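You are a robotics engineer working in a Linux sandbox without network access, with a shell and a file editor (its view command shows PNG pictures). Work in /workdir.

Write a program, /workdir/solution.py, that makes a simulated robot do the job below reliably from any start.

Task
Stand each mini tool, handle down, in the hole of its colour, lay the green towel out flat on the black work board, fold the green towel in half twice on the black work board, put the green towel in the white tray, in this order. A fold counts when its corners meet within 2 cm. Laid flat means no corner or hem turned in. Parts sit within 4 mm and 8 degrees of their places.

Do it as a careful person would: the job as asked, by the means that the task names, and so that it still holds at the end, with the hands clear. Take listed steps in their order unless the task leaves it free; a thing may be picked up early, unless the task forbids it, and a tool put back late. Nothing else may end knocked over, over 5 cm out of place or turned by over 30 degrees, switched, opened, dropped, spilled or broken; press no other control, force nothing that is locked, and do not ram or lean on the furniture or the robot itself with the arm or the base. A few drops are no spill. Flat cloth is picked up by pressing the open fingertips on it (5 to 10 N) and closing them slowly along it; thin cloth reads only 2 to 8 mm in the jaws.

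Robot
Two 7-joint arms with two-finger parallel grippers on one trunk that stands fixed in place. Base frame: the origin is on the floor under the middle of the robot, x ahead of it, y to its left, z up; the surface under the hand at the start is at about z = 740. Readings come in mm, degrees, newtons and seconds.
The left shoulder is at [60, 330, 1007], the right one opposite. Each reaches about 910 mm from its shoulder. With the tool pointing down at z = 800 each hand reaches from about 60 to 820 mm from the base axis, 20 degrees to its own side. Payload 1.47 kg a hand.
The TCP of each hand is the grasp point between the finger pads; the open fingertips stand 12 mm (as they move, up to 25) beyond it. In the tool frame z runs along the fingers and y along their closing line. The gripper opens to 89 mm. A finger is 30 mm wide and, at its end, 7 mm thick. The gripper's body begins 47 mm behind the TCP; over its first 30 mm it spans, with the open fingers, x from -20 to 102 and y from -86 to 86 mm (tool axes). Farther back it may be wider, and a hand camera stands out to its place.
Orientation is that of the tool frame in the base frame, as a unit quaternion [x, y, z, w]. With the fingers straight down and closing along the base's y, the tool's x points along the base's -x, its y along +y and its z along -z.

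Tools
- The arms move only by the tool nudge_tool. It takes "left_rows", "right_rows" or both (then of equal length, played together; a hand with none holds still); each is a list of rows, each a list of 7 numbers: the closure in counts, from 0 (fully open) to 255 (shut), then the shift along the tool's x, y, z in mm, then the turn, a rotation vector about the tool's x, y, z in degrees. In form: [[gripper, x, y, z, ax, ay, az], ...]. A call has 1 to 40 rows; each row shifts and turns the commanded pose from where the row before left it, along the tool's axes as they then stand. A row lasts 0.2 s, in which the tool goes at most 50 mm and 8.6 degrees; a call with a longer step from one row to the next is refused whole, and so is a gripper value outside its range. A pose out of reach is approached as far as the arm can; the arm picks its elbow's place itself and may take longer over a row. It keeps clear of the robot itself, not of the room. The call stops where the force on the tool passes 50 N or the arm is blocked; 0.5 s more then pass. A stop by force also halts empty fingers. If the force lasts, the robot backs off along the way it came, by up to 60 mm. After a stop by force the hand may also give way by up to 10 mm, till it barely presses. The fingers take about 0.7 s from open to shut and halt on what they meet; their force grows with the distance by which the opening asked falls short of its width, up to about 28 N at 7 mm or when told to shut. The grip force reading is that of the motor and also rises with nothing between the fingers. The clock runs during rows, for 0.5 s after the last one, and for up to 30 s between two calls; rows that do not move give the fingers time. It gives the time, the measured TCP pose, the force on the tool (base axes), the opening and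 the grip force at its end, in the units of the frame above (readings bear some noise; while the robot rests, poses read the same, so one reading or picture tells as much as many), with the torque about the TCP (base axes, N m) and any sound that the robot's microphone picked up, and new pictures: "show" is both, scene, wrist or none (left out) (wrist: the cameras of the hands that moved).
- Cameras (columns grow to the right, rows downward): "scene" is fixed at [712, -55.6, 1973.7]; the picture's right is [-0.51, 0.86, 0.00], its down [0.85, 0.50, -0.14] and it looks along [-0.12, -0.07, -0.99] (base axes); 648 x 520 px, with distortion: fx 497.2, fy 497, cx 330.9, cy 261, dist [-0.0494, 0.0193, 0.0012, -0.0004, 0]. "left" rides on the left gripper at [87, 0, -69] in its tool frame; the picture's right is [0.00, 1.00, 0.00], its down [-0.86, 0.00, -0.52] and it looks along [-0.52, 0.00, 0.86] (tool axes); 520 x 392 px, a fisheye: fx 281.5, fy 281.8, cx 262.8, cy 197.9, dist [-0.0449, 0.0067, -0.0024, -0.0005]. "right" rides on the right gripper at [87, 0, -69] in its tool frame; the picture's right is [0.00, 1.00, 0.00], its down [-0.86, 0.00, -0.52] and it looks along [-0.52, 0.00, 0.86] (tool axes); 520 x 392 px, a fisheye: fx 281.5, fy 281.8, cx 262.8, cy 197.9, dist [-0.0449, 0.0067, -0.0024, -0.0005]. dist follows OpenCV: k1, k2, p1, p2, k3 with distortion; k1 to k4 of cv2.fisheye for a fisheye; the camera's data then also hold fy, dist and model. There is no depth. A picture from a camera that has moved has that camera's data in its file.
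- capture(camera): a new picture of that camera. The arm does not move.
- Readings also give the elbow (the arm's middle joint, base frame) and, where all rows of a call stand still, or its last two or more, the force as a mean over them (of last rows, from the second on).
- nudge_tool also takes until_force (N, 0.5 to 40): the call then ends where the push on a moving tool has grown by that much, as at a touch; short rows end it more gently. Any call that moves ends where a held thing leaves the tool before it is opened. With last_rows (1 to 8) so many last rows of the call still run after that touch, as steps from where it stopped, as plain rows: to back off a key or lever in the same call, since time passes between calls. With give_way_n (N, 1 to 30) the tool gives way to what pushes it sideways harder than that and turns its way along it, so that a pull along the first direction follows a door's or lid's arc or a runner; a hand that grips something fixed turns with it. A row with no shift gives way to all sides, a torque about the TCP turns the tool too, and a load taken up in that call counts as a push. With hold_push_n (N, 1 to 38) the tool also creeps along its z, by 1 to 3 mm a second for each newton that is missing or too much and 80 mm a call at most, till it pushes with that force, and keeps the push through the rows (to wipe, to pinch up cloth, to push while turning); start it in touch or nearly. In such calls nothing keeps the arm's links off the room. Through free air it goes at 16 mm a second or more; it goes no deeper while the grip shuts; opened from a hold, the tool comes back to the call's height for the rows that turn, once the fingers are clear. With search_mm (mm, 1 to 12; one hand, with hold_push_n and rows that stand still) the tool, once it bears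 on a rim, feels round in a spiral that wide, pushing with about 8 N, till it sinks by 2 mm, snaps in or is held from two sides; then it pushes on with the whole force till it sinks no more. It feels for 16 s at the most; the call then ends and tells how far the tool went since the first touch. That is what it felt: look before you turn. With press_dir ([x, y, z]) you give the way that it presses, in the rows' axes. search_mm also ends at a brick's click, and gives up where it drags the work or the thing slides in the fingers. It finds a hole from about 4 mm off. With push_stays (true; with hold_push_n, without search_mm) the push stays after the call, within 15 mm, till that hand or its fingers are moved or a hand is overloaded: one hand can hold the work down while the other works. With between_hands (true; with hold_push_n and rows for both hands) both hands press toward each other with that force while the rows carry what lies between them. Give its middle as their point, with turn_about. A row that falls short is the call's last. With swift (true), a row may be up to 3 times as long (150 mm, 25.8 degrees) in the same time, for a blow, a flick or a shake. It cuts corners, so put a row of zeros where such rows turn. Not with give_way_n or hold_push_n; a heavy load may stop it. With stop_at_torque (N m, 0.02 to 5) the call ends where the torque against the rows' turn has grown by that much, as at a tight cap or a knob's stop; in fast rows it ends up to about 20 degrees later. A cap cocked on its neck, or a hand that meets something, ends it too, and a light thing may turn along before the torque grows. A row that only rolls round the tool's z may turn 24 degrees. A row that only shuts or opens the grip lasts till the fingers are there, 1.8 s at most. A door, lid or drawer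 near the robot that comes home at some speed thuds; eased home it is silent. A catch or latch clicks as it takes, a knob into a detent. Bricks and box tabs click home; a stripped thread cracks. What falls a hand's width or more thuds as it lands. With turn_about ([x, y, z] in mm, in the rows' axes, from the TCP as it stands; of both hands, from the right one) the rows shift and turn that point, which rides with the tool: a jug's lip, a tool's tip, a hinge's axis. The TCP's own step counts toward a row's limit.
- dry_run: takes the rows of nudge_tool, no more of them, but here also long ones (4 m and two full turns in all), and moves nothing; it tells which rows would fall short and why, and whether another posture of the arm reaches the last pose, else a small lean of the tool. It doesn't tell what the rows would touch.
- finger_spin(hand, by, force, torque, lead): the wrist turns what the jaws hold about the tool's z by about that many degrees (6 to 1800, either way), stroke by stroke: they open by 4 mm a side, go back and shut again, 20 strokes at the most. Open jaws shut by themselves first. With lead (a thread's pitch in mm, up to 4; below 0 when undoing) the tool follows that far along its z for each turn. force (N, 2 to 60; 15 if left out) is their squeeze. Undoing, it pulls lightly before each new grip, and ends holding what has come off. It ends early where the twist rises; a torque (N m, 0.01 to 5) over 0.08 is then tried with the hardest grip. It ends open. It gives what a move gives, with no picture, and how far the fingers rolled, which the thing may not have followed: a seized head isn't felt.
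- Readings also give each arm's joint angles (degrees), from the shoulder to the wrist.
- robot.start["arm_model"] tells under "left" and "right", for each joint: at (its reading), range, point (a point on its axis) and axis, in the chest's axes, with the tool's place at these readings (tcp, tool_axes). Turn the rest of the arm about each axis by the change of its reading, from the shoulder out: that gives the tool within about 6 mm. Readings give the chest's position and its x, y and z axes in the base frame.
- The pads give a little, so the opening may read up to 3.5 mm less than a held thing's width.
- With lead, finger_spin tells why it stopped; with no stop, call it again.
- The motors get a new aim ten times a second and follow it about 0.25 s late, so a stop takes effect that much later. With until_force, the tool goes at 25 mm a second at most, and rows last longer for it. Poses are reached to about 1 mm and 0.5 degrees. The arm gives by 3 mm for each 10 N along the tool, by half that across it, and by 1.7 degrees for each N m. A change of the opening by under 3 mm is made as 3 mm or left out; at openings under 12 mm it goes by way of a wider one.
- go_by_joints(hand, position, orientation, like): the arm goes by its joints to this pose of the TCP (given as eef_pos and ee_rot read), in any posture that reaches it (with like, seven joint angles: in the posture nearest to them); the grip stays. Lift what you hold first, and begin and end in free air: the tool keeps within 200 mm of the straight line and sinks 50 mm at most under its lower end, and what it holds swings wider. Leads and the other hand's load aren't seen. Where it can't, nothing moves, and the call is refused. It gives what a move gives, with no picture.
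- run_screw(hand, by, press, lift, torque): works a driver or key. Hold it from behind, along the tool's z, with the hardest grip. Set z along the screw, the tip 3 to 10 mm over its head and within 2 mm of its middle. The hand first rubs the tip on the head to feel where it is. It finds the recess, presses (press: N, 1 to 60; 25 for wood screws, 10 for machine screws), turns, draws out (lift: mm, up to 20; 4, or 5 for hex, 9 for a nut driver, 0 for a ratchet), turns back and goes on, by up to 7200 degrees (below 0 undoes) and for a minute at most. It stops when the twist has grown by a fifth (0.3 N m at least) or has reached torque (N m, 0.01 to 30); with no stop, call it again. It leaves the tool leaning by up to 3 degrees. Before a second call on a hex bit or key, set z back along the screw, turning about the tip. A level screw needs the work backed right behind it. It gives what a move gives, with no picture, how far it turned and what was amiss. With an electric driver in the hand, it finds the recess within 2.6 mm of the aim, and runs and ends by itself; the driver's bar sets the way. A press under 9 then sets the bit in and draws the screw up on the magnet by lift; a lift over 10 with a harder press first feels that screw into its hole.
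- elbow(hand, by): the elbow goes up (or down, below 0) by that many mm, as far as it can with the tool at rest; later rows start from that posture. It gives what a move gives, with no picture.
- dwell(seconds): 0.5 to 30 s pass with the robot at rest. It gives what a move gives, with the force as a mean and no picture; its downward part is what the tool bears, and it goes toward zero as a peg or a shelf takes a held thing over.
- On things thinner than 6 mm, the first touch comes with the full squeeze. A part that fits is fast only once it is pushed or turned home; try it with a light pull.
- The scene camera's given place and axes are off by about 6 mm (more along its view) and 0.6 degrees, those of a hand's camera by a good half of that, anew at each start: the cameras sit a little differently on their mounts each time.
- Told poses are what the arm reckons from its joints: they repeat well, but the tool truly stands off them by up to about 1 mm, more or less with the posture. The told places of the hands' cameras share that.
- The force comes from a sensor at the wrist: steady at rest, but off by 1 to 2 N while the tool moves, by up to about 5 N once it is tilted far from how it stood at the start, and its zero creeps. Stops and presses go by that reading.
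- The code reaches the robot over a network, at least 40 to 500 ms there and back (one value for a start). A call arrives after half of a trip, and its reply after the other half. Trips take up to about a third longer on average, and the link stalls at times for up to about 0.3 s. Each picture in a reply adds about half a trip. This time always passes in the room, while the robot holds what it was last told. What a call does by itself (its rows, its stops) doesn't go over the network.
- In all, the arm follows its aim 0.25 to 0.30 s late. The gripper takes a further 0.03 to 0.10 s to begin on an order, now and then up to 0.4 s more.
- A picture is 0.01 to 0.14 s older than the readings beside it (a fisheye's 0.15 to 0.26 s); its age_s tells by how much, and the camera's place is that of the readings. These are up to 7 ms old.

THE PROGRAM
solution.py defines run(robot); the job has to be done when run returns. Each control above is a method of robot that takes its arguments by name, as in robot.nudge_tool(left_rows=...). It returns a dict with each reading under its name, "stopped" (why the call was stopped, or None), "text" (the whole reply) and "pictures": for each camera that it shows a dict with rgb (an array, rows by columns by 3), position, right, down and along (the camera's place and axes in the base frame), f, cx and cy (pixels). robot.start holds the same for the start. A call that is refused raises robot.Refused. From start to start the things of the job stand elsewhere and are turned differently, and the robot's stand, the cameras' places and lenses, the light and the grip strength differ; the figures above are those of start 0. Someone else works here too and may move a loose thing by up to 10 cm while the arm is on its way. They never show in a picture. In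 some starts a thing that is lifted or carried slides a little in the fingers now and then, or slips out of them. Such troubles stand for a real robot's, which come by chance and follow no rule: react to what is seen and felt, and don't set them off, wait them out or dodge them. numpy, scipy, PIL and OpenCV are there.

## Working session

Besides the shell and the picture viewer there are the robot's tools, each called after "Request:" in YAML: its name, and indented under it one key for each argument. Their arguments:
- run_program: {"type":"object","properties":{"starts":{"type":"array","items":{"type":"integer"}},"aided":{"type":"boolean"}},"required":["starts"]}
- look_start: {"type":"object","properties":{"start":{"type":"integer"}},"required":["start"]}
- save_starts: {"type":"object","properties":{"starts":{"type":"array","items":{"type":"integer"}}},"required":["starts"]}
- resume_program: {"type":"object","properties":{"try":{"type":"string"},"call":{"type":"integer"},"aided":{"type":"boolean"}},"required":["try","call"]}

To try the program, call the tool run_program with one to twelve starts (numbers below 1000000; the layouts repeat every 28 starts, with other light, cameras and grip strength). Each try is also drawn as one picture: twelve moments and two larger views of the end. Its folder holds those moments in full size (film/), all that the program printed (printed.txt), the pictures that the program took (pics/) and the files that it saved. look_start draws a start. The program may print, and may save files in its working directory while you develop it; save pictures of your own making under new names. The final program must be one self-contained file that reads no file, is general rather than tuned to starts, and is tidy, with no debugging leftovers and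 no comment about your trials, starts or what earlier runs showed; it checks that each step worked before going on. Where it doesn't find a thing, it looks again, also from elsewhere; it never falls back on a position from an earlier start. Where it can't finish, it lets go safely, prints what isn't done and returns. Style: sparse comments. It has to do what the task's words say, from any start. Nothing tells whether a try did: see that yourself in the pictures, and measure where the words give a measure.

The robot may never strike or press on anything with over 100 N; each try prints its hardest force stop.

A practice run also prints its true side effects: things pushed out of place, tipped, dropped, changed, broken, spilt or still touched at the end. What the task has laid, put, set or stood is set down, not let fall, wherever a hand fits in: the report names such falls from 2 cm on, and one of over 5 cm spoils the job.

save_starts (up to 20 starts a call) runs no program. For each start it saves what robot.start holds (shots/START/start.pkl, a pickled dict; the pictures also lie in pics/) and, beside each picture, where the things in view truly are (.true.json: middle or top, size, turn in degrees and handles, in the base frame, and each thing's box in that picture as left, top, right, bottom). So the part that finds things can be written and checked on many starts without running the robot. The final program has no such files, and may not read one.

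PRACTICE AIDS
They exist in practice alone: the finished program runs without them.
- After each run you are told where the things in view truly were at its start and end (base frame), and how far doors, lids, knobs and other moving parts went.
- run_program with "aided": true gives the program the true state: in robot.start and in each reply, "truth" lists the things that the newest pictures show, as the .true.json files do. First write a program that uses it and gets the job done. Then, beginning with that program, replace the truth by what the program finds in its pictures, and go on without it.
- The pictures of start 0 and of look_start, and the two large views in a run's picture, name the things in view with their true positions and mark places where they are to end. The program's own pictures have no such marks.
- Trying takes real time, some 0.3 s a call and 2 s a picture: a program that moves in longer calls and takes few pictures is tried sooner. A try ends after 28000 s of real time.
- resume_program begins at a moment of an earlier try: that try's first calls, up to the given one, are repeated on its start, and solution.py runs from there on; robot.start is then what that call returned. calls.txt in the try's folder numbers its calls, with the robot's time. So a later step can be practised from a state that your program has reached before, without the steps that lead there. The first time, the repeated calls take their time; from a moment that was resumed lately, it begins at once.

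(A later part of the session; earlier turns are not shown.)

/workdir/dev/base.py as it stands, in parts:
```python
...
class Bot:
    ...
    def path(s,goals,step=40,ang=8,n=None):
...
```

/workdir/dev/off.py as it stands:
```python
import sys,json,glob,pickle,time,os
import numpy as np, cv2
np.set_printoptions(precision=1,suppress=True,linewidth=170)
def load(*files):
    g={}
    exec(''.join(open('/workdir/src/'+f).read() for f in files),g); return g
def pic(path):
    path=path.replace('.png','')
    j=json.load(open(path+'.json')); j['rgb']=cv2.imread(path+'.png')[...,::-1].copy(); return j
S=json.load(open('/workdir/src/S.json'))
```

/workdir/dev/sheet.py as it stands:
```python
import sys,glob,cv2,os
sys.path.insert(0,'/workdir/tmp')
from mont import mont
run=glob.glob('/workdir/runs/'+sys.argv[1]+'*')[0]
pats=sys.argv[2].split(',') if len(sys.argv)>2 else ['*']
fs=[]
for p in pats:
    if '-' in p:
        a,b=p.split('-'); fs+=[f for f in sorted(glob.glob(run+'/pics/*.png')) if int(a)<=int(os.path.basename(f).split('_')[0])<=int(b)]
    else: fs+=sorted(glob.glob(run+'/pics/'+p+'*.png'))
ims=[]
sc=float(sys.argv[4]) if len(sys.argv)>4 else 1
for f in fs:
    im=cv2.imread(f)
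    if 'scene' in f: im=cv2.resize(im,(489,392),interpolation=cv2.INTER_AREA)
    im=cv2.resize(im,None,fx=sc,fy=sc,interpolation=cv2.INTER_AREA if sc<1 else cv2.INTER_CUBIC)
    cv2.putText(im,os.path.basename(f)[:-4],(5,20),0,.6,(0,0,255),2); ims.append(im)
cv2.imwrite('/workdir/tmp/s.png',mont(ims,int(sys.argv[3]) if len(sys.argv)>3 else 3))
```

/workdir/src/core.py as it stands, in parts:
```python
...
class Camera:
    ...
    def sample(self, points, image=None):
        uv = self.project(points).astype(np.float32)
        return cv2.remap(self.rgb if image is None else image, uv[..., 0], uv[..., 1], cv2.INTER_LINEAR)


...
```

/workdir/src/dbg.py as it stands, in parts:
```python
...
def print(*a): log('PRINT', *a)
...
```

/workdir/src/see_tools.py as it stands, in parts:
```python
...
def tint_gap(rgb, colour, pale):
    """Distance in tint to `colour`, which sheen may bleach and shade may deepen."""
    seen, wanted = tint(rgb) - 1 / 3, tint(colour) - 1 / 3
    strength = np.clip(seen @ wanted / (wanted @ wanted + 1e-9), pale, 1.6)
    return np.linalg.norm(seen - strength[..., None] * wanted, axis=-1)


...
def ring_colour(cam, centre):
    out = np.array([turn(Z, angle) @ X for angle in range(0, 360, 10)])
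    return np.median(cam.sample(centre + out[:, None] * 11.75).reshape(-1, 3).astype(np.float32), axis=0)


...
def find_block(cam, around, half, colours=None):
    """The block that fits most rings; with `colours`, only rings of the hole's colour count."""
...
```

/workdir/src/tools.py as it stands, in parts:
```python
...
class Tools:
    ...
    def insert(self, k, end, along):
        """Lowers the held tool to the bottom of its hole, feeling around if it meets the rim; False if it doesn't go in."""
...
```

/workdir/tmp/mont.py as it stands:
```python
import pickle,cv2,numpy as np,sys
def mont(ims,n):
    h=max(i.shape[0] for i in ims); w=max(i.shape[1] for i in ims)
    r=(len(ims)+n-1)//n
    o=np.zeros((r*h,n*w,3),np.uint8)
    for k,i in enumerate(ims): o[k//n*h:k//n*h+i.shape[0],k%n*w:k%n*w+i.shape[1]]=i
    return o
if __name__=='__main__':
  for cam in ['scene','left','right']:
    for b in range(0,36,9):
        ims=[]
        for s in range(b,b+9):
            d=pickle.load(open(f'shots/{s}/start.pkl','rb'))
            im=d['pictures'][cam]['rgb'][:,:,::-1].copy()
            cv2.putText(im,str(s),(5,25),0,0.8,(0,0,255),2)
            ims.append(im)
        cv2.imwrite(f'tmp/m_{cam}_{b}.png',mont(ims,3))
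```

Request:
run_program:
  starts: [356,357,358,359,360,361,362,363,364,365,366,367]

```text
start 356: the program ran to its end; ended at 532 s after 178 calls; force stops 0; side effects: none; picture: runs/058_start356/film.png
truly, at the start (base frame, mm): mini trowel middle [485.0, 230.0, 756.0], turned 179.0 degrees; mini dibber middle [529.0, 234.0, 756.0], turned 179.0 degrees; mini rake middle [573.0, 232.0, 758.0], turned 179.0 degrees; mini brush middle [617.0, 236.0, 756.0], turned 178.0 degrees; mini spade middle [661.0, 234.0, 756.0], turned 179.0 degrees; mini lifter middle [705.0, 233.0, 756.0], turned 179.0 degrees; mini tamper middle [749.0, 238.0, 756.0], turned 179.0 degrees; mini pick middle [793.0, 232.0, 756.0], turned 180.0 degrees; green towel middle [650.0, -157.0, 750.0], its own corners [[425.0, -15.0, 745.0], [444.0, -315.0, 752.0], [866.0, -292.0, 750.0], [846.0, 7.0, 750.0]], 100% lying open; black work board top [725.0, -135.0, 749.0], turned -90.0 degrees; tray top [625.0, -460.0, 753.0], turned -90.0 degrees; tool block middle [640.0, 93.0, 769.0], turned 0.0 degrees; black work board middle [725.0, -135.0, 744.0], turned -90.0 degrees; white tray middle [625.0, -460.0, 764.0], turned -90.0 degrees
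truly, at the end (base frame, mm): mini trowel middle [623.0, 109.0, 827.0], turned -78.0 degrees; mini dibber middle [527.0, 77.0, 823.0], turned -79.0 degrees; mini rake middle [687.0, 110.0, 825.0], turned -79.0 degrees; mini brush middle [752.0, 108.0, 821.0], turned -80.0 degrees; mini spade middle [559.0, 109.0, 823.0], turned -77.0 degrees; mini lifter middle [719.0, 78.0, 824.0], turned -79.0 degrees; mini tamper middle [591.0, 77.0, 819.0], turned -80.0 degrees; mini pick middle [655.0, 78.0, 825.0], turned -78.0 degrees; green towel middle [617.0, -453.0, 760.0], its own corners [[508.0, -395.0, 755.0], [512.0, -392.0, 758.0], [516.0, -405.0, 760.0], [518.0, -398.0, 754.0]], 25% lying open; black work board top [725.0, -135.0, 749.0], turned -90.0 degrees; tray top [625.0, -460.0, 753.0], turned -90.0 degrees; white tray middle [625.0, -460.0, 764.0], turned -90.0 degrees; tube end middle [377.0, -719.0, 755.0], turned 37.0 degrees; tube end middle [333.0, -719.0, 755.0], turned 48.0 degrees; tube end middle [289.0, -719.0, 755.0], turned 37.0 degrees
truly, parts that move: light switch rocker turns from -7 (shut) to 7 (open) degrees: 7 at the start, 7 to 7 on the way, 7 at the end
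Done: find the tool block
Done: stand the tools in their holes
Done: lay the towel out on the board
Done: fold the towel twice
Done: put the towel in the tray

start 357: the program ran to its end; ended at 538 s after 180 calls; force stops 0; side effects: none; picture: runs/058_start357/film.png
truly, at the start (base frame, mm): mini trowel middle [485.0, 230.0, 756.0], turned 179.0 degrees; mini dibber middle [529.0, 234.0, 756.0], turned 179.0 degrees; mini rake middle [573.0, 232.0, 758.0], turned 179.0 degrees; mini brush middle [617.0, 236.0, 756.0], turned 178.0 degrees; mini spade middle [661.0, 234.0, 756.0], turned 179.0 degrees; mini lifter middle [705.0, 233.0, 756.0], turned 179.0 degrees; mini tamper middle [749.0, 238.0, 756.0], turned 179.0 degrees; mini pick middle [793.0, 232.0, 756.0], turned 180.0 degrees; green towel middle [623.0, -154.0, 749.0], its own corners [[387.0, -34.0, 741.0], [432.0, -330.0, 749.0], [850.0, -270.0, 750.0], [804.0, 27.0, 750.0]], 100% lying open; black work board top [725.0, -135.0, 749.0], turned -90.0 degrees; tray top [625.0, -460.0, 753.0], turned -90.0 degrees; black work board middle [725.0, -135.0, 744.0], turned -90.0 degrees; tool block middle [640.0, 93.0, 769.0], turned 0.0 degrees; white tray middle [625.0, -460.0, 764.0], turned -90.0 degrees
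truly, at the end (base frame, mm): mini trowel middle [623.0, 110.0, 827.0], turned -80.0 degrees; mini dibber middle [527.0, 78.0, 823.0], turned -79.0 degrees; mini rake middle [688.0, 111.0, 825.0], turned -81.0 degrees; mini brush middle [752.0, 111.0, 821.0], turned -80.0 degrees; mini spade middle [559.0, 110.0, 823.0], turned -80.0 degrees; mini lifter middle [720.0, 79.0, 824.0], turned -79.0 degrees; mini tamper middle [591.0, 78.0, 819.0], turned -78.0 degrees; mini pick middle [656.0, 79.0, 825.0], turned -87.0 degrees; green towel middle [619.0, -456.0, 757.0], its own corners [[508.0, -392.0, 754.0], [511.0, -391.0, 758.0], [517.0, -404.0, 759.0], [520.0, -394.0, 754.0]], 27% lying open; black work board top [725.0, -135.0, 749.0], turned -90.0 degrees; tray top [625.0, -460.0, 753.0], turned -90.0 degrees; white tray middle [625.0, -460.0, 764.0], turned -90.0 degrees; tube end middle [377.0, -719.0, 755.0], turned 37.0 degrees; tube end middle [333.0, -719.0, 755.0], turned 48.0 degrees; tube end middle [289.0, -719.0, 755.0], turned 37.0 degrees
truly, parts that move: light switch rocker turns from -7 (shut) to 7 (open) degrees: 7 at the start, 7 to 7 on the way, 7 at the end
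Done: find the tool block
Done: stand the tools in their holes
Done: lay the towel out on the board
Done: fold the towel twice
Done: put the towel in the tray

start 358: the program ran to its end; ended at 837 s after 296 calls; force stops 0; side effects: none; picture: runs/058_start358/film.png
truly, at the start (base frame, mm): mini trowel middle [485.0, 230.0, 756.0], turned 179.0 degrees; mini dibber middle [529.0, 234.0, 756.0], turned 179.0 degrees; mini rake middle [573.0, 232.0, 758.0], turned 179.0 degrees; mini brush middle [617.0, 236.0, 756.0], turned 178.0 degrees; mini spade middle [661.0, 234.0, 756.0], turned 179.0 degrees; mini lifter middle [705.0, 233.0, 756.0], turned 179.0 degrees; mini tamper middle [749.0, 238.0, 756.0], turned 179.0 degrees; mini pick middle [793.0, 232.0, 756.0], turned 180.0 degrees; green towel middle [656.0, -138.0, 750.0], its own corners [[405.0, -55.0, 741.0], [494.0, -341.0, 752.0], [898.0, -217.0, 750.0], [807.0, 69.0, 750.0]], 100% lying open; black work board top [725.0, -135.0, 749.0], turned -90.0 degrees; tray top [625.0, -460.0, 753.0], turned -90.0 degrees
truly, at the end (base frame, mm): mini trowel middle [624.0, 112.0, 827.0], turned -81.0 degrees; mini dibber middle [528.0, 80.0, 823.0], turned -81.0 degrees; mini rake middle [688.0, 113.0, 825.0], turned -80.0 degrees; mini brush middle [752.0, 111.0, 821.0], turned -83.0 degrees; mini spade middle [560.0, 112.0, 823.0], turned -80.0 degrees; mini lifter middle [719.0, 79.0, 824.0], turned -81.0 degrees; mini tamper middle [591.0, 80.0, 819.0], turned -80.0 degrees; mini pick middle [655.0, 80.0, 825.0], turned -87.0 degrees; green towel middle [667.0, -151.0, 750.0], its own corners [[420.0, -56.0, 745.0], [497.0, -346.0, 752.0], [905.0, -239.0, 750.0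], [824.0, 48.0, 750.0]], 100% lying open; black work board top [725.0, -135.0, 749.0], turned -90.0 degrees; tray top [625.0, -460.0, 753.0], turned -90.0 degrees; white tray middle [625.0, -460.0, 764.0], turned -90.0 degrees; tube end middle [377.0, -719.0, 755.0], turned 37.0 degrees; tube end middle [333.0, -719.0, 755.0], turned 48.0 degrees; tube end middle [289.0, -719.0, 755.0], turned 37.0 degrees; tool block middle [640.0, 95.0, 769.0], turned 0.0 degrees
truly, parts that move: light switch rocker turns from -7 (shut) to 7 (open) degrees: 7 at the start, 7 to 7 on the way, 7 at the end
Done: find the tool block
Trying again: a tool isn't in its hole
Left for later: a tool can't be made out
Trying again: a tool can't be made out
Left for later: a tool can't be made out
Trying again: a tool can't be made out
Left for later: a tool can't be made out
Stopped because not all tools stand in their holes. Not done: stand the tools in their holes; lay the towel out on the board; fold the towel twice; put the towel in the tray

start 359: the program ran to its end; ended at 502 s after 179 calls; force stops 0; side effects: none; picture: runs/058_start359/film.png
truly, at the start (base frame, mm): mini trowel middle [485.0, 230.0, 756.0], turned 179.0 degrees; mini dibber middle [529.0, 234.0, 756.0], turned 179.0 degrees; mini rake middle [573.0, 232.0, 758.0], turned 179.0 degrees; mini brush middle [617.0, 236.0, 756.0], turned 178.0 degrees; mini spade middle [661.0, 234.0, 756.0], turned 179.0 degrees; mini lifter middle [705.0, 233.0, 756.0], turned 179.0 degrees; mini tamper middle [749.0, 238.0, 756.0], turned 179.0 degrees; mini pick middle [793.0, 232.0, 756.0], turned 180.0 degrees; green towel middle [637.0, -137.0, 749.0], its own corners [[443.0, 46.0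, 750.0], [405.0, -252.0, 743.0], [822.0, -312.0, 750.0], [862.0, -14.0, 750.0]], 100% lying open; black work board top [725.0, -135.0, 749.0], turned -90.0 degrees; tray top [625.0, -460.0, 753.0], turned -90.0 degrees; black work board middle [725.0, -135.0, 744.0], turned -90.0 degrees; white tray middle [625.0, -460.0, 764.0], turned -90.0 degrees; tool block middle [640.0, 93.0, 769.0], turned 0.0 degrees
truly, at the end (base frame, mm): mini trowel middle [624.0, 110.0, 827.0], turned -87.0 degrees; mini dibber middle [529.0, 78.0, 823.0], turned -84.0 degrees; mini rake middle [688.0, 112.0, 825.0], turned -84.0 degrees; mini brush middle [753.0, 109.0, 821.0], turned -81.0 degrees; mini spade middle [560.0, 110.0, 823.0], turned -83.0 degrees; mini lifter middle [721.0, 77.0, 824.0], turned -81.0 degrees; mini tamper middle [592.0, 78.0, 819.0], turned -82.0 degrees; mini pick middle [656.0, 77.0, 825.0], turned -90.0 degrees; green towel middle [618.0, -453.0, 756.0], its own corners [[505.0, -390.0, 755.0], [511.0, -387.0, 758.0], [516.0, -402.0, 759.0], [516.0, -395.0, 754.0]], 28% lying open; black work board top [725.0, -135.0, 749.0], turned -90.0 degrees; tray top [625.0, -460.0, 753.0], turned -90.0 degrees; white tray middle [625.0, -460.0, 764.0], turned -90.0 degrees; tube end middle [377.0, -719.0, 755.0], turned 37.0 degrees; tube end middle [333.0, -719.0, 755.0], turned 48.0 degrees; tube end middle [289.0, -719.0, 755.0], turned 37.0 degrees
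truly, parts that move: light switch rocker turns from -7 (shut) to 7 (open) degrees: 7 at the start, 7 to 7 on the way, 7 at the end
Done: find the tool block
Done: stand the tools in their holes
Done: lay the towel out on the board
Done: fold the towel twice
Done: put the towel in the tray

start 360: the program ran to its end; ended at 537 s after 192 calls; force stops 0; side effects: none; picture: runs/058_start360/film.png
truly, at the start (base frame, mm): mini trowel middle [485.0, 280.0, 756.0], turned 179.0 degrees; mini dibber middle [529.0, 284.0, 756.0], turned 179.0 degrees; mini rake middle [573.0, 282.0, 758.0], turned 179.0 degrees; mini brush middle [617.0, 286.0, 756.0], turned 178.0 degrees; mini spade middle [661.0, 284.0, 756.0], turned 179.0 degrees; mini lifter middle [705.0, 283.0, 756.0], turned 179.0 degrees; mini tamper middle [749.0, 288.0, 756.0], turned 179.0 degrees; mini pick middle [793.0, 282.0, 756.0], turned 180.0 degrees; green towel middle [613.0, -109.0, 749.0], its own corners [[360.0, -33.0, 741.0], [455.0, -308.0, 766.0], [856.0, -182.0, 750.0], [759.0, 101.0, 750.0]], 100% lying open; black work board top [725.0, -85.0, 749.0], turned -90.0 degrees; tray top [625.0, -410.0, 753.0], turned -90.0 degrees; tool block middle [640.0, 143.0, 769.0], turned 0.0 degrees; black work board middle [725.0, -85.0, 744.0], turned -90.0 degrees; white tray middle [625.0, -410.0, 764.0], turned -90.0 degrees
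truly, at the end (base frame, mm): mini trowel middle [624.0, 160.0, 827.0], turned -80.0 degrees; mini dibber middle [529.0, 127.0, 823.0], turned -80.0 degrees; mini rake middle [688.0, 162.0, 825.0], turned -80.0 degrees; mini brush middle [753.0, 160.0, 821.0], turned -80.0 degrees; mini spade middle [561.0, 160.0, 823.0], turned -80.0 degrees; mini lifter middle [720.0, 128.0, 824.0], turned -80.0 degrees; mini tamper middle [593.0, 128.0, 819.0], turned -82.0 degrees; mini pick middle [657.0, 127.0, 825.0], turned -86.0 degrees; green towel middle [618.0, -409.0, 757.0], its own corners [[510.0, -341.0, 755.0], [518.0, -338.0, 759.0], [520.0, -351.0, 760.0], [518.0, -345.0, 754.0]], 27% lying open; black work board top [725.0, -85.0, 749.0], turned -90.0 degrees; tray top [625.0, -410.0, 753.0], turned -90.0 degrees; white tray middle [625.0, -410.0, 764.0], turned -90.0 degrees; tube end middle [377.0, -669.0, 755.0], turned 37.0 degrees; tube end middle [333.0, -669.0, 755.0], turned 48.0 degrees; tube end middle [289.0, -669.0, 755.0], turned 37.0 degrees; tool block middle [640.0, 143.0, 769.0], turned 0.0 degrees
truly, parts that move: light switch rocker turns from -7 (shut) to 7 (open) degrees: 7 at the start, 7 to 7 on the way, 7 at the end
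Done: find the tool block
Done: stand the tools in their holes
Done: lay the towel out on the board
Done: fold the towel twice
Done: put the towel in the tray

start 361: the program ran to its end; ended at 560 s after 197 calls; force stops 0; side effects: none; picture: runs/058_start361/film.png
truly, at the start (base frame, mm): mini trowel middle [485.0, 280.0, 756.0], turned 179.0 degrees; mini dibber middle [529.0, 284.0, 756.0], turned 179.0 degrees; mini rake middle [573.0, 282.0, 758.0], turned 179.0 degrees; mini brush middle [617.0, 286.0, 756.0], turned 178.0 degrees; mini spade middle [661.0, 284.0, 756.0], turned 179.0 degrees; mini lifter middle [705.0, 283.0, 756.0], turned 179.0 degrees; mini tamper middle [749.0, 288.0, 756.0], turned 179.0 degrees; mini pick middle [793.0, 282.0, 756.0], turned 180.0 degrees; green towel middle [614.0, -86.0, 749.0], its own corners [[399.0, 70.0, 741.0], [399.0, -230.0, 742.0], [821.0, -235.0, 750.0], [821.0, 65.0, 750.0]], 100% lying open; black work board top [725.0, -85.0, 749.0], turned -90.0 degrees; tray top [625.0, -410.0, 753.0], turned -90.0 degrees; tool block middle [640.0, 143.0, 769.0], turned 0.0 degrees; white tray middle [625.0, -410.0, 764.0], turned -90.0 degrees
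truly, at the end (base frame, mm): mini trowel middle [625.0, 160.0, 827.0], turned -82.0 degrees; mini dibber middle [529.0, 128.0, 823.0], turned -83.0 degrees; mini rake middle [688.0, 161.0, 825.0], turned -80.0 degrees; mini brush middle [753.0, 158.0, 821.0], turned -81.0 degrees; mini spade middle [560.0, 159.0, 823.0], turned -80.0 degrees; mini lifter middle [721.0, 126.0, 824.0], turned -81.0 degrees; mini tamper middle [593.0, 126.0, 819.0], turned 171.0 degrees; mini pick middle [656.0, 126.0, 825.0], turned -88.0 degrees; green towel middle [621.0, -410.0, 757.0], its own corners [[516.0, -341.0, 756.0], [521.0, -339.0, 757.0], [518.0, -361.0, 761.0], [520.0, -344.0, 754.0]], 27% lying open; black work board top [725.0, -85.0, 749.0], turned -90.0 degrees; tray top [625.0, -410.0, 753.0], turned -90.0 degrees; white tray middle [625.0, -410.0, 764.0], turned -90.0 degrees; tube end middle [377.0, -669.0, 755.0], turned 37.0 degrees; tube end middle [333.0, -669.0, 755.0], turned 48.0 degrees; tube end middle [289.0, -669.0, 755.0], turned 37.0 degrees; tube end middle [245.0, -669.0, 755.0], turned 48.0 degrees
Done: find the tool block
Trying again: the grasp missed
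Done: stand the tools in their holes
Done: lay the towel out on the board
Done: fold the towel twice
Done: put the towel in the tray

start 362: the program ran to its end; ended at 444 s after 161 calls; force stops 0; side effects: none; picture: runs/058_start362/film.png
truly, at the start (base frame, mm): mini trowel middle [485.0, 130.0, 756.0], turned 179.0 degrees; mini dibber middle [529.0, 134.0, 756.0], turned 179.0 degrees; mini rake middle [573.0, 132.0, 758.0], turned 179.0 degrees; mini brush middle [617.0, 136.0, 756.0], turned 178.0 degrees; mini spade middle [661.0, 134.0, 756.0], turned 179.0 degrees; mini lifter middle [705.0, 133.0, 756.0], turned 179.0 degrees; mini tamper middle [749.0, 138.0, 756.0], turned 179.0 degrees; mini pick middle [793.0, 132.0, 756.0], turned 180.0 degrees; green towel middle [659.0, -216.0, 750.0], its own corners [[454.0, -46.0, 750.0], [434.0, -346.0, 752.0], [855.0, -378.0, 750.0], [875.0, -79.0, 750.0]], 100% lying open; black work board top [725.0, -235.0, 749.0], turned -90.0 degrees; tray top [625.0, -560.0, 753.0], turned -90.0 degrees; tool block middle [640.0, -7.0, 769.0], turned 0.0 degrees
truly, at the end (base frame, mm): mini trowel middle [625.0, 10.0, 827.0], turned -81.0 degrees; mini dibber middle [528.0, -22.0, 823.0], turned -81.0 degrees; mini rake middle [689.0, 10.0, 825.0], turned -80.0 degrees; mini brush middle [753.0, 9.0, 821.0], turned -82.0 degrees; mini spade middle [561.0, 10.0, 823.0], turned -79.0 degrees; mini lifter middle [720.0, -24.0, 824.0], turned -81.0 degrees; mini tamper middle [593.0, -22.0, 819.0], turned -85.0 degrees; mini pick middle [656.0, -24.0, 825.0], turned -94.0 degrees; green towel middle [551.0, -186.0, 754.0], its own corners [[608.0, -61.0, 750.0], [634.0,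 -101.0, 756.0], [621.0, -105.0, 757.0], [610.0, -77.0, 750.0]], 29% lying open; black work board top [725.0, -235.0, 749.0], turned -90.0 degrees; tray top [625.0, -560.0, 753.0], turned -90.0 degrees; white tray middle [625.0, -560.0, 764.0], turned -90.0 degrees; black work board middle [725.0, -235.0, 744.0], turned -90.0 degrees
Done: find the tool block
Done: stand the tools in their holes
Done: lay the towel out on the board
Stopped because the second fold is uneven. Not done: fold the towel twice; put the towel in the tray

start 363: the program ran to its end; ended at 554 s after 204 calls; force stops 0; side effects: none; picture: runs/058_start363/film.png
truly, at the start (base frame, mm): mini trowel middle [485.0, 280.0, 756.0], turned 179.0 degrees; mini dibber middle [529.0, 284.0, 756.0], turned 179.0 degrees; mini rake middle [573.0, 282.0, 758.0], turned 179.0 degrees; mini brush middle [617.0, 286.0, 756.0], turned 178.0 degrees; mini spade middle [661.0, 284.0, 756.0], turned 179.0 degrees; mini lifter middle [705.0, 283.0, 756.0], turned 179.0 degrees; mini tamper middle [749.0, 288.0, 756.0], turned 179.0 degrees; mini pick middle [793.0, 282.0, 756.0], turned 180.0 degrees; green towel middle [642.0, -65.0, 749.0], its own corners [[397.0, 32.0, 741.0], [468.0, -258.0, 752.0], [878.0, -158.0, 750.0], [804.0, 131.0, 750.0]], 100% lying open; black work board top [725.0, -85.0, 749.0], turned -90.0 degrees; tray top [625.0, -410.0, 753.0], turned -90.0 degrees
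truly, at the end (base frame, mm): mini trowel middle [622.0, 164.0, 827.0], turned -79.0 degrees; mini dibber middle [526.0, 130.0, 823.0], turned -79.0 degrees; mini rake middle [685.0, 166.0, 825.0], turned -76.0 degrees; mini brush middle [750.0, 166.0, 821.0], turned -76.0 degrees; mini spade middle [558.0, 162.0, 823.0], turned -78.0 degrees; mini lifter middle [718.0, 133.0, 824.0], turned -79.0 degrees; mini tamper middle [591.0, 131.0, 819.0], turned -78.0 degrees; mini pick middle [655.0, 132.0, 825.0], turned -80.0 degrees; green towel middle [617.0, -408.0, 757.0], its own corners [[509.0, -340.0, 755.0], [514.0, -342.0, 757.0], [515.0, -351.0, 759.0], [519.0, -343.0, 754.0]], 28% lying open; black work board top [725.0, -85.0, 749.0], turned -90.0 degrees; tray top [625.0, -410.0, 753.0], turned -90.0 degrees; white tray middle [625.0, -410.0, 764.0], turned -90.0 degrees; tube end middle [377.0, -669.0, 755.0], turned 37.0 degrees; tube end middle [333.0, -669.0, 755.0], turned 48.0 degrees; tube end middle [289.0, -669.0, 755.0], turned 37.0 degrees; tool block middle [639.0, 147.0, 769.0], turned 1.0 degrees
Done: find the tool block
Done: stand the tools in their holes
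Done: lay the towel out on the board
Done: fold the towel twice
Done: put the towel in the tray

start 364: the program ran to its end; ended at 537 s after 198 calls; force stops 0; side effects: none; picture: runs/058_start364/film.png
truly, at the start (base frame, mm): mini trowel middle [485.0, 230.0, 756.0], turned 179.0 degrees; mini dibber middle [529.0, 234.0, 756.0], turned 179.0 degrees; mini rake middle [573.0, 232.0, 758.0], turned 179.0 degrees; mini brush middle [617.0, 236.0, 756.0], turned 178.0 degrees; mini spade middle [661.0, 234.0, 756.0], turned 179.0 degrees; mini lifter middle [705.0, 233.0, 756.0], turned 179.0 degrees; mini tamper middle [749.0, 238.0, 756.0], turned 179.0 degrees; mini pick middle [793.0, 232.0, 756.0], turned 180.0 degrees; green towel middle [662.0, -113.0, 750.0], its own corners [[427.0, 11.0, 748.0], [468.0, -287.0, 752.0], [887.0, -232.0, 750.0], [846.0, 65.0, 750.0]], 100% lying open; black work board top [725.0, -135.0, 749.0], turned -90.0 degrees; tray top [625.0, -460.0, 753.0], turned -90.0 degrees
truly, at the end (base frame, mm): mini trowel middle [624.0, 111.0, 827.0], turned -78.0 degrees; mini dibber middle [527.0, 78.0, 823.0], turned -81.0 degrees; mini rake middle [687.0, 112.0, 825.0], turned -77.0 degrees; mini brush middle [751.0, 110.0, 821.0], turned -80.0 degrees; mini spade middle [559.0, 110.0, 823.0], turned -79.0 degrees; mini lifter middle [719.0, 78.0, 824.0], turned -78.0 degrees; mini tamper middle [592.0, 78.0, 819.0], turned -78.0 degrees; mini pick middle [655.0, 78.0, 825.0], turned -86.0 degrees; green towel middle [631.0, -456.0, 757.0], its own corners [[520.0, -393.0, 754.0], [522.0, -391.0, 758.0], [527.0, -406.0, 759.0], [533.0, -395.0, 754.0]], 27% lying open; black work board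 top [725.0, -135.0, 749.0], turned -90.0 degrees; tray top [625.0, -460.0, 753.0], turned -90.0 degrees; white tray middle [625.0, -460.0, 764.0], turned -90.0 degrees; tube end middle [377.0, -719.0, 755.0], turned 37.0 degrees; tube end middle [333.0, -719.0, 755.0], turned 48.0 degrees; tube end middle [289.0, -719.0, 755.0], turned 37.0 degrees
truly, parts that move: light switch rocker turns from -7 (shut) to 7 (open) degrees: 7 at the start, 7 to 7 on the way, 7 at the end
Done: find the tool block
Done: stand the tools in their holes
Done: lay the towel out on the board
Done: fold the towel twice
Done: put the towel in the tray

start 365: the program ran to its end; ended at 532 s after 175 calls; force stops 0; side effects: none; picture: runs/058_start365/film.png
truly, at the start (base frame, mm): mini trowel middle [485.0, 230.0, 756.0], turned 179.0 degrees; mini dibber middle [529.0, 234.0, 756.0], turned 179.0 degrees; mini rake middle [573.0, 232.0, 758.0], turned 179.0 degrees; mini brush middle [617.0, 236.0, 756.0], turned 178.0 degrees; mini spade middle [661.0, 234.0, 756.0], turned 179.0 degrees; mini lifter middle [705.0, 233.0, 756.0], turned 179.0 degrees; mini tamper middle [749.0, 238.0, 756.0], turned 179.0 degrees; mini pick middle [793.0, 232.0, 756.0], turned 180.0 degrees; green towel middle [725.0, -178.0, 750.0], its own corners [[512.0, -18.0, 750.0], [506.0, -318.0, 752.0], [929.0, -331.0, 750.0], [934.0, -31.0, 750.0]], 100% lying open; black work board top [725.0, -135.0, 749.0], turned -90.0 degrees; tray top [625.0, -460.0, 753.0], turned -90.0 degrees; white tray middle [625.0, -460.0, 764.0], turned -90.0 degrees; black work board middle [725.0, -135.0, 744.0], turned -90.0 degrees
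truly, at the end (base frame, mm): mini trowel middle [623.0, 111.0, 827.0], turned -80.0 degrees; mini dibber middle [527.0, 77.0, 823.0], turned -79.0 degrees; mini rake middle [687.0, 111.0, 825.0], turned -78.0 degrees; mini brush middle [751.0, 111.0, 821.0], turned -78.0 degrees; mini spade middle [559.0, 109.0, 823.0], turned -78.0 degrees; mini lifter middle [720.0, 79.0, 824.0], turned -80.0 degrees; mini tamper middle [591.0, 78.0, 819.0], turned -79.0 degrees; mini pick middle [656.0, 79.0, 825.0], turned -80.0 degrees; green towel middle [620.0, -461.0, 757.0], its own corners [[515.0, -390.0, 755.0], [518.0, -388.0, 757.0], [520.0, -403.0, 759.0], [523.0, -394.0, 754.0]], 27% lying open; black work board top [725.0, -135.0, 749.0], turned -90.0 degrees; tray top [625.0, -460.0, 753.0], turned -90.0 degrees; white tray middle [625.0, -460.0, 764.0], turned -90.0 degrees; tube end middle [377.0, -719.0, 755.0], turned 37.0 degrees; tube end middle [333.0, -719.0, 755.0], turned 48.0 degrees; tube end middle [289.0, -719.0, 755.0], turned 37.0 degrees; tool block middle [640.0, 94.0, 769.0], turned 0.0 degrees
truly, parts that move: light switch rocker turns from -7 (shut) to 7 (open) degrees: 7 at the start, 7 to 7 on the way, 7 at the end
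Done: find the tool block
Done: stand the tools in their holes
Done: lay the towel out on the board
Done: fold the towel twice
Done: put the towel in the tray

start 366: the program ran to its end; ended at 476 s after 175 calls; force stops 0; side effects: none; picture: runs/058_start366/film.png
truly, at the start (base frame, mm): mini trowel middle [485.0, 230.0, 756.0], turned 179.0 degrees; mini dibber middle [529.0, 234.0, 756.0], turned 179.0 degrees; mini rake middle [573.0, 232.0, 758.0], turned 179.0 degrees; mini brush middle [617.0, 236.0, 756.0], turned 178.0 degrees; mini spade middle [661.0, 234.0, 756.0], turned 179.0 degrees; mini lifter middle [705.0, 233.0, 756.0], turned 179.0 degrees; mini tamper middle [749.0, 238.0, 756.0], turned 179.0 degrees; mini pick middle [793.0, 232.0, 756.0], turned 180.0 degrees; green towel middle [699.0, -161.0, 750.0], its own corners [[466.0, -32.0, 750.0], [502.0, -329.0, 752.0], [922.0, -284.0, 750.0], [886.0, 14.0, 750.0]], 100% lying open; black work board top [725.0, -135.0, 749.0], turned -90.0 degrees; tray top [625.0, -460.0, 753.0], turned -90.0 degrees; black work board middle [725.0, -135.0, 744.0], turned -90.0 degrees; tool block middle [640.0, 93.0, 769.0], turned 0.0 degrees
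truly, at the end (base frame, mm): mini trowel middle [624.0, 110.0, 827.0], turned -80.0 degrees; mini dibber middle [528.0, 78.0, 823.0], turned -81.0 degrees; mini rake middle [688.0, 112.0, 825.0], turned -79.0 degrees; mini brush middle [752.0, 111.0, 821.0], turned -80.0 degrees; mini spade middle [560.0, 110.0, 823.0], turned -80.0 degrees; mini lifter middle [720.0, 78.0, 824.0], turned -81.0 degrees; mini tamper middle [592.0, 78.0, 819.0], turned -80.0 degrees; mini pick middle [656.0, 79.0, 825.0], turned -87.0 degrees; green towel middle [619.0, -458.0, 757.0], its own corners [[510.0, -391.0, 754.0], [513.0, -390.0, 759.0], [519.0, -404.0, 760.0], [519.0, -394.0, 754.0]], 27% lying open; black work board top [725.0, -135.0, 749.0], turned -90.0 degrees; tray top [625.0, -460.0, 753.0], turned -90.0 degrees; white tray middle [625.0, -460.0, 764.0], turned -90.0 degrees; tube end middle [377.0, -719.0, 755.0], turned 37.0 degrees; tube end middle [333.0, -719.0, 755.0], turned 48.0 degrees; tube end middle [289.0, -719.0, 755.0], turned 37.0 degrees
truly, parts that move: light switch rocker turns from -7 (shut) to 7 (open) degrees: 7 at the start, 7 to 7 on the way, 7 at the end
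Done: find the tool block
Done: stand the tools in their holes
Done: lay the towel out on the board
Done: fold the towel twice
Trying again: the finger didn't find the board's edge
Done: put the towel in the tray

start 367: the program ran to its end; ended at 595 s after 218 calls; force stops 0; side effects: none; picture: runs/058_start367/film.png
truly, at the start (base frame, mm): mini trowel middle [485.0, 180.0, 756.0], turned 179.0 degrees; mini dibber middle [529.0, 184.0, 756.0], turned 179.0 degrees; mini rake middle [573.0, 182.0, 758.0], turned 179.0 degrees; mini brush middle [617.0, 186.0, 756.0], turned 178.0 degrees; mini spade middle [661.0, 184.0, 756.0], turned 179.0 degrees; mini lifter middle [705.0, 183.0, 756.0], turned 179.0 degrees; mini tamper middle [749.0, 188.0, 756.0], turned 179.0 degrees; mini pick middle [793.0, 182.0, 756.0], turned 180.0 degrees; green towel middle [652.0, -182.0, 750.0], its own corners [[407.0, -82.0, 741.0], [476.0, -373.0, 752.0], [888.0, -279.0, 750.0], [818.0, 13.0, 750.0]], 100% lying open; black work board top [725.0, -185.0, 749.0], turned -90.0 degrees; tray top [625.0, -510.0, 753.0], turned -90.0 degrees; tool block middle [640.0, 43.0, 769.0], turned 0.0 degrees; black work board middle [725.0, -185.0, 744.0], turned -90.0 degrees
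truly, at the end (base frame, mm): mini trowel middle [624.0, 59.0, 827.0], turned -82.0 degrees; mini dibber middle [528.0, 26.0, 823.0], turned -81.0 degrees; mini rake middle [688.0, 61.0, 825.0], turned -80.0 degrees; mini brush middle [753.0, 58.0, 821.0], turned -80.0 degrees; mini spade middle [561.0, 59.0, 823.0], turned -83.0 degrees; mini lifter middle [721.0, 26.0, 824.0], turned -80.0 degrees; mini tamper middle [593.0, 27.0, 819.0], turned -82.0 degrees; mini pick middle [656.0, 26.0, 825.0], turned -90.0 degrees; green towel middle [623.0, -509.0, 757.0], its own corners [[514.0, -444.0, 754.0], [516.0, -441.0, 758.0], [519.0, -456.0, 759.0], [524.0, -446.0, 754.0]], 27% lying open; black work board top [725.0, -185.0, 749.0], turned -90.0 degrees; tray top [625.0, -510.0, 753.0], turned -90.0 degrees; white tray middle [625.0, -510.0, 764.0], turned -90.0 degrees
truly, parts that move: light switch rocker turns from -7 (shut) to 7 (open) degrees: 7 at the start, 7 to 7 on the way, 7 at the end
Done: find the tool block
Done: stand the tools in their holes
Done: lay the towel out on the board
Done: fold the towel twice
Done: put the towel in the tray
```

```bash
cd /workdir; ls runs/058_start358/pics | grep left.png | head -50 | tr '\n' ' '; python3 dev/sheet.py 058_start358 040-090 6 0.5
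```

```text
000_left.png 003_left.png 004_left.png 005_left.png 007_left.png 010_left.png 026_left.png 043_left.png 045_left.png 046_left.png 048_left.png 049_left.png 052_left.png 062_left.png 065_left.png 067_left.png 072_left.png 076_left.png 077_left.png 079_left.png 081_left.png 087_left.png 088_left.png 092_left.png 093_left.png 097_left.png 098_left.png 103_left.png 104_left.png 108_left.png 109_left.png 110_left.png 111_left.png 115_left.png 116_left.png 120_left.png 124_left.png 127_left.png 128_left.png 134_left.png 135_left.png 137_left.png 139_left.png 145_left.png 146_left.png 147_left.png 148_left.png 152_left.png 153_left.png 157_left.png 
```

View /workdir/tmp/s.png

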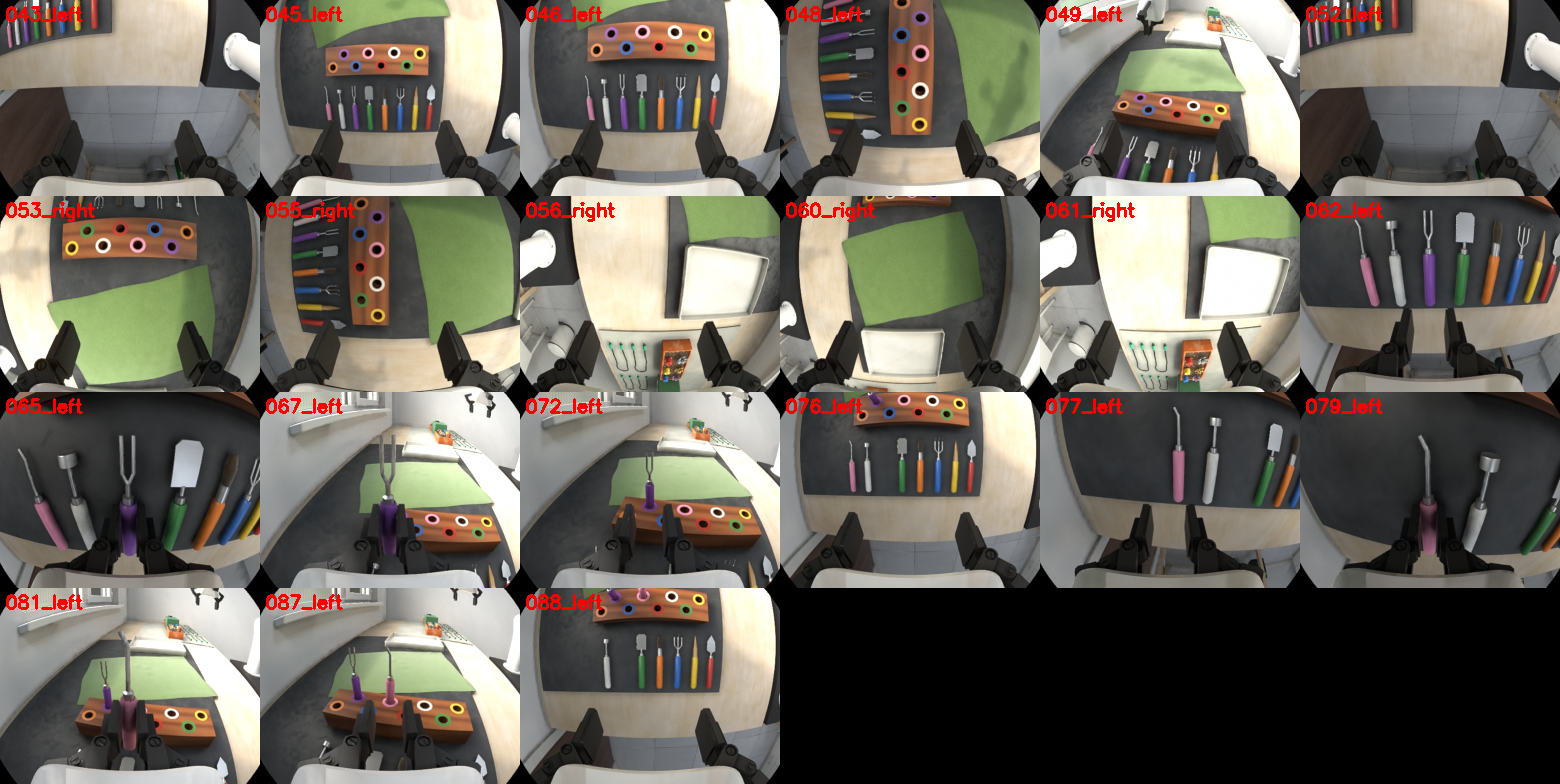

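```bash
cd /workdir; python3 dev/sheet.py 058_start358 092-135 6 0.5; cat > dev/st.py <<'E'
import sys,glob,os
sys.path.insert(0,'/workdir/dev')
from off import *
g=load('core.py','see_tools.py'); globals().update(g)
np.set_printoptions(precision=3)
run='/workdir/runs/058_start358'
cs=np.array([640.,95,789.])
cam=Camera(pic(run+'/pics/046_left.png')); b=find_block(cam,cs,260)
cols=np.array([ring_colour(cam,h) for h in b.holes]); print(cols)
for n,k in ((72,6),(87,4),(103,2),(134,0)):
    cam=Camera(pic(run+'/pics/%03d_left.png'%n)); b=find_block(cam,cs,260,cols)
    if b is None: print(n,'none'); continue
    points = b.holes[k] + Z * np.arange(12.0, 44, 2)[:, None, None] + np.arange(-2.0, 3)[:, None] * cam.R[:, 0]
    colour = np.median(cam.sample(points).reshape(-1, 3), axis=0)
    print(n,k,colour,np.array([float(tint_gap(colour, c, 0.7)) for c in cols]), ring_colour(cam,b.holes[k]))
E
python3 dev/st.py
```

```text
[[255.  248.5 114.5]
 [124.  187.5 106. ]
 [255.  255.  252. ]
 [226.   82.5  68. ]
 [255.  213.  241.5]
 [ 82.  124.  200. ]
 [171.  119.  188. ]
 [223.5 148.5  98. ]]
72 6 [67. 37. 85.] [0.284 0.275 0.178 0.278 0.131 0.159 0.026 0.246] [102.5  59.  127.5]
87 4 [129.  73.  89.] [0.158 0.21  0.136 0.109 0.082 0.249 0.116 0.091] [206.5 131.5 153. ]
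103 none
134 0 [86. 86. 85.] [0.123 0.098 0.    0.224 0.03  0.147 0.076 0.129] [255.  233.   89.5]
```

View /workdir/tmp/s.png

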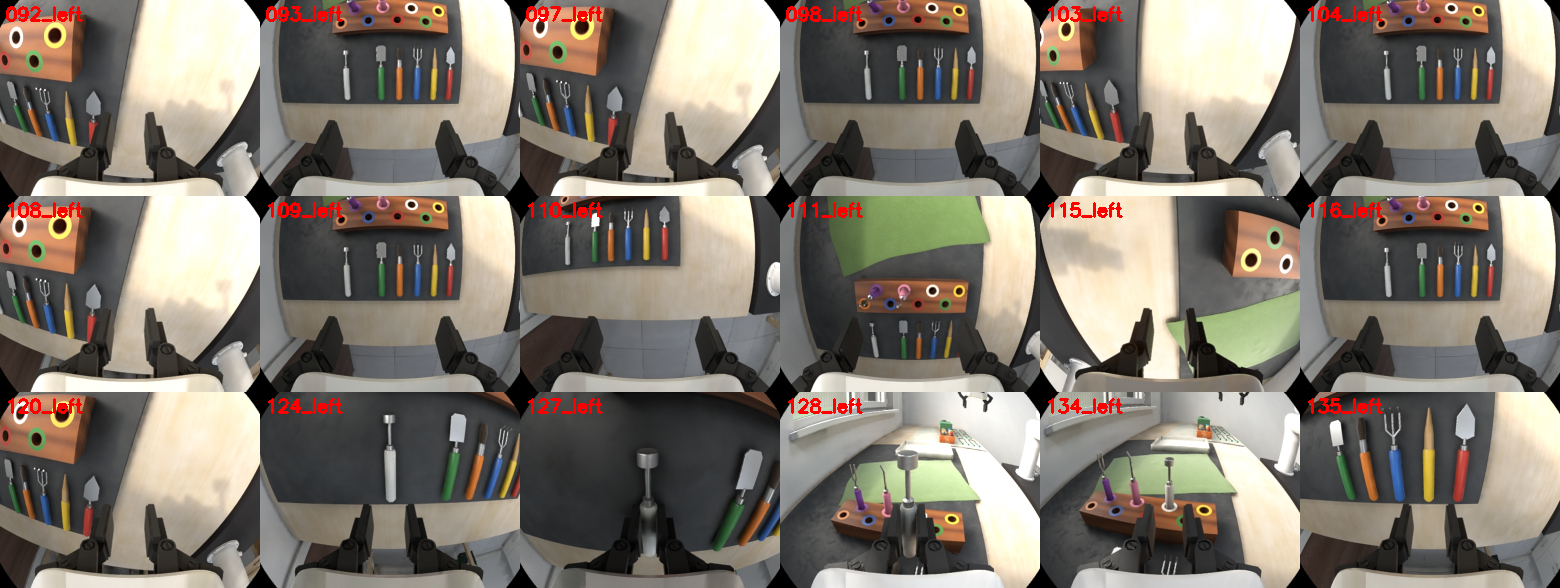

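```bash
cd /workdir; cat > dev/clip.py <<'E'
import sys,glob,os
sys.path.insert(0,'/workdir/dev')
from off import *
from multiprocessing import Pool
g=load('core.py','see_tools.py'); globals().update(g)
def one(run):
    s=S[str(int(run.split('start')[1])%28)]; cs=np.array([640.,93+s,789.])
    out=[]
    for f in sorted(glob.glob(run+'/pics/*left.png'))[1:5]:
        cam=Camera(pic(f)); b=find_block(cam,cs,260)
        if b is None: out.append('--'); continue
        c=np.array([ring_colour(cam,h) for h in b.holes]).astype(int)
        out.append('%d,%d,%d(%d)'%(*c[4],(c.max(1)>250).sum()))
    return run[-3:]+' '+'  '.join(out)
with Pool(8) as p: print('\n'.join(p.map(one,sorted(glob.glob('/workdir/runs/05[048]_start*')))))
E
nproc; timeout 550 python3 dev/clip.py
```

```text
2
320 174,113,127(0)  154,98,112(0)  205,132,151(0)  221,145,163(0)
321 171,107,124(0)  224,141,165(0)  182,110,132(0)  218,142,161(0)
322 214,145,163(0)  206,137,157(0)  198,130,151(0)  219,148,166(0)
323 206,147,171(0)  216,151,178(0)  171,116,140(0)  220,155,181(0)
324 227,143,152(0)  221,134,145(0)  208,126,139(0)  212,132,144(0)
325 229,156,174(0)  239,161,182(0)  226,150,171(0)  219,154,168(0)
326 233,164,193(0)  211,143,171(0)  244,167,202(2)  219,153,180(0)
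327 255,182,203(3)  255,180,205(4)  255,177,202(3)  250,167,186(1)
328 188,125,144(0)  172,115,134(0)  191,126,148(0)  143,94,109(0)
329 255,188,209(3)  255,173,196(3)  238,157,178(0)  255,185,205(2)
330 204,137,163(0)  198,130,158(0)  206,135,165(0)  210,141,166(0)
331 236,152,159(0)  255,183,191(3)  253,161,171(3)  245,158,165(0)
344 230,150,169(0)  195,124,141(0)  223,142,163(0)  245,158,178(0)
345 170,111,131(0)  157,99,120(0)  155,98,120(0)  171,112,131(0)
346 221,152,188(0)  174,116,148(0)  207,139,177(0)  231,158,195(0)
347 230,156,180(0)  205,135,159(0)  180,117,140(0)  224,152,177(0)
348 220,138,158(0)  253,156,182(3)  190,113,136(0)  245,155,178(1)
349 247,165,184(1)  238,155,175(0)  225,147,166(0)  209,139,154(0)
350 254,162,175(2)  254,160,176(3)  254,159,176(3)  243,152,166(0)
351 195,132,152(0)  202,133,157(0)  203,135,160(0)  208,142,164(0)
352 198,143,165(0)  170,118,138(0)  199,142,168(0)  185,128,151(0)
353 223,142,156(0)  195,119,135(0)  210,130,146(0)  225,142,157(0)
354 240,168,201(0)  230,158,192(0)  250,173,212(1)  247,171,205(0)
355 171,112,125(0)  197,132,149(0)  187,125,142(0)  171,113,125(0)
356 205,137,161(0)  223,147,176(0)  223,146,176(0)  222,149,175(0)
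357 175,117,136(0)  197,135,158(0)  185,124,148(0)  177,120,139(0)
358 255,187,210(3)  255,197,221(3)  212,136,156(0)  255,187,207(3)
359 202,132,148(0)  208,131,150(0)  206,132,150(0)  196,126,142(0)
360 211,140,157(0)  206,140,159(0)  238,163,185(0)  204,136,152(0)
361 193,131,153(0)  215,150,177(0)  222,155,183(0)  200,138,159(0)
362 173,111,121(0)  184,117,130(0)  190,121,136(0)  203,132,144(0)
363 199,133,149(0)  207,136,155(0)  214,140,160(0)  213,141,159(0)
364 221,152,179(0)  190,128,154(0)  221,148,178(0)  224,155,180(0)
365 214,143,169(0)  217,142,170(0)  200,129,157(0)  218,146,173(0)
366 207,152,193(0)  209,155,199(0)  215,160,206(0)  196,145,182(0)
367 233,158,171(0)  241,157,175(0)  235,155,174(0)  216,145,157(0)
```

```bash
cd /workdir; ls runs/058_start362/pics | grep png | tail -32 | tr '\n' ' '; python3 dev/sheet.py 058_start362 150-230 5 0.6
```

```text
108_left.png 109_left.png 111_left.png 113_left.png 117_left.png 122_left.png 123_right.png 124_right.png 128_left.png 128_right.png 135_right.png 138_left.png 138_right.png 145_right.png 148_left.png 148_right.png 154_left.png 154_right.png 162_right.png 169_right.png 170_right.png 176_right.png 177_right.png 181_left.png 181_right.png 189_left.png 189_right.png 191_left.png 191_right.png 198_right.png 199_right.png 201_left.png 
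```

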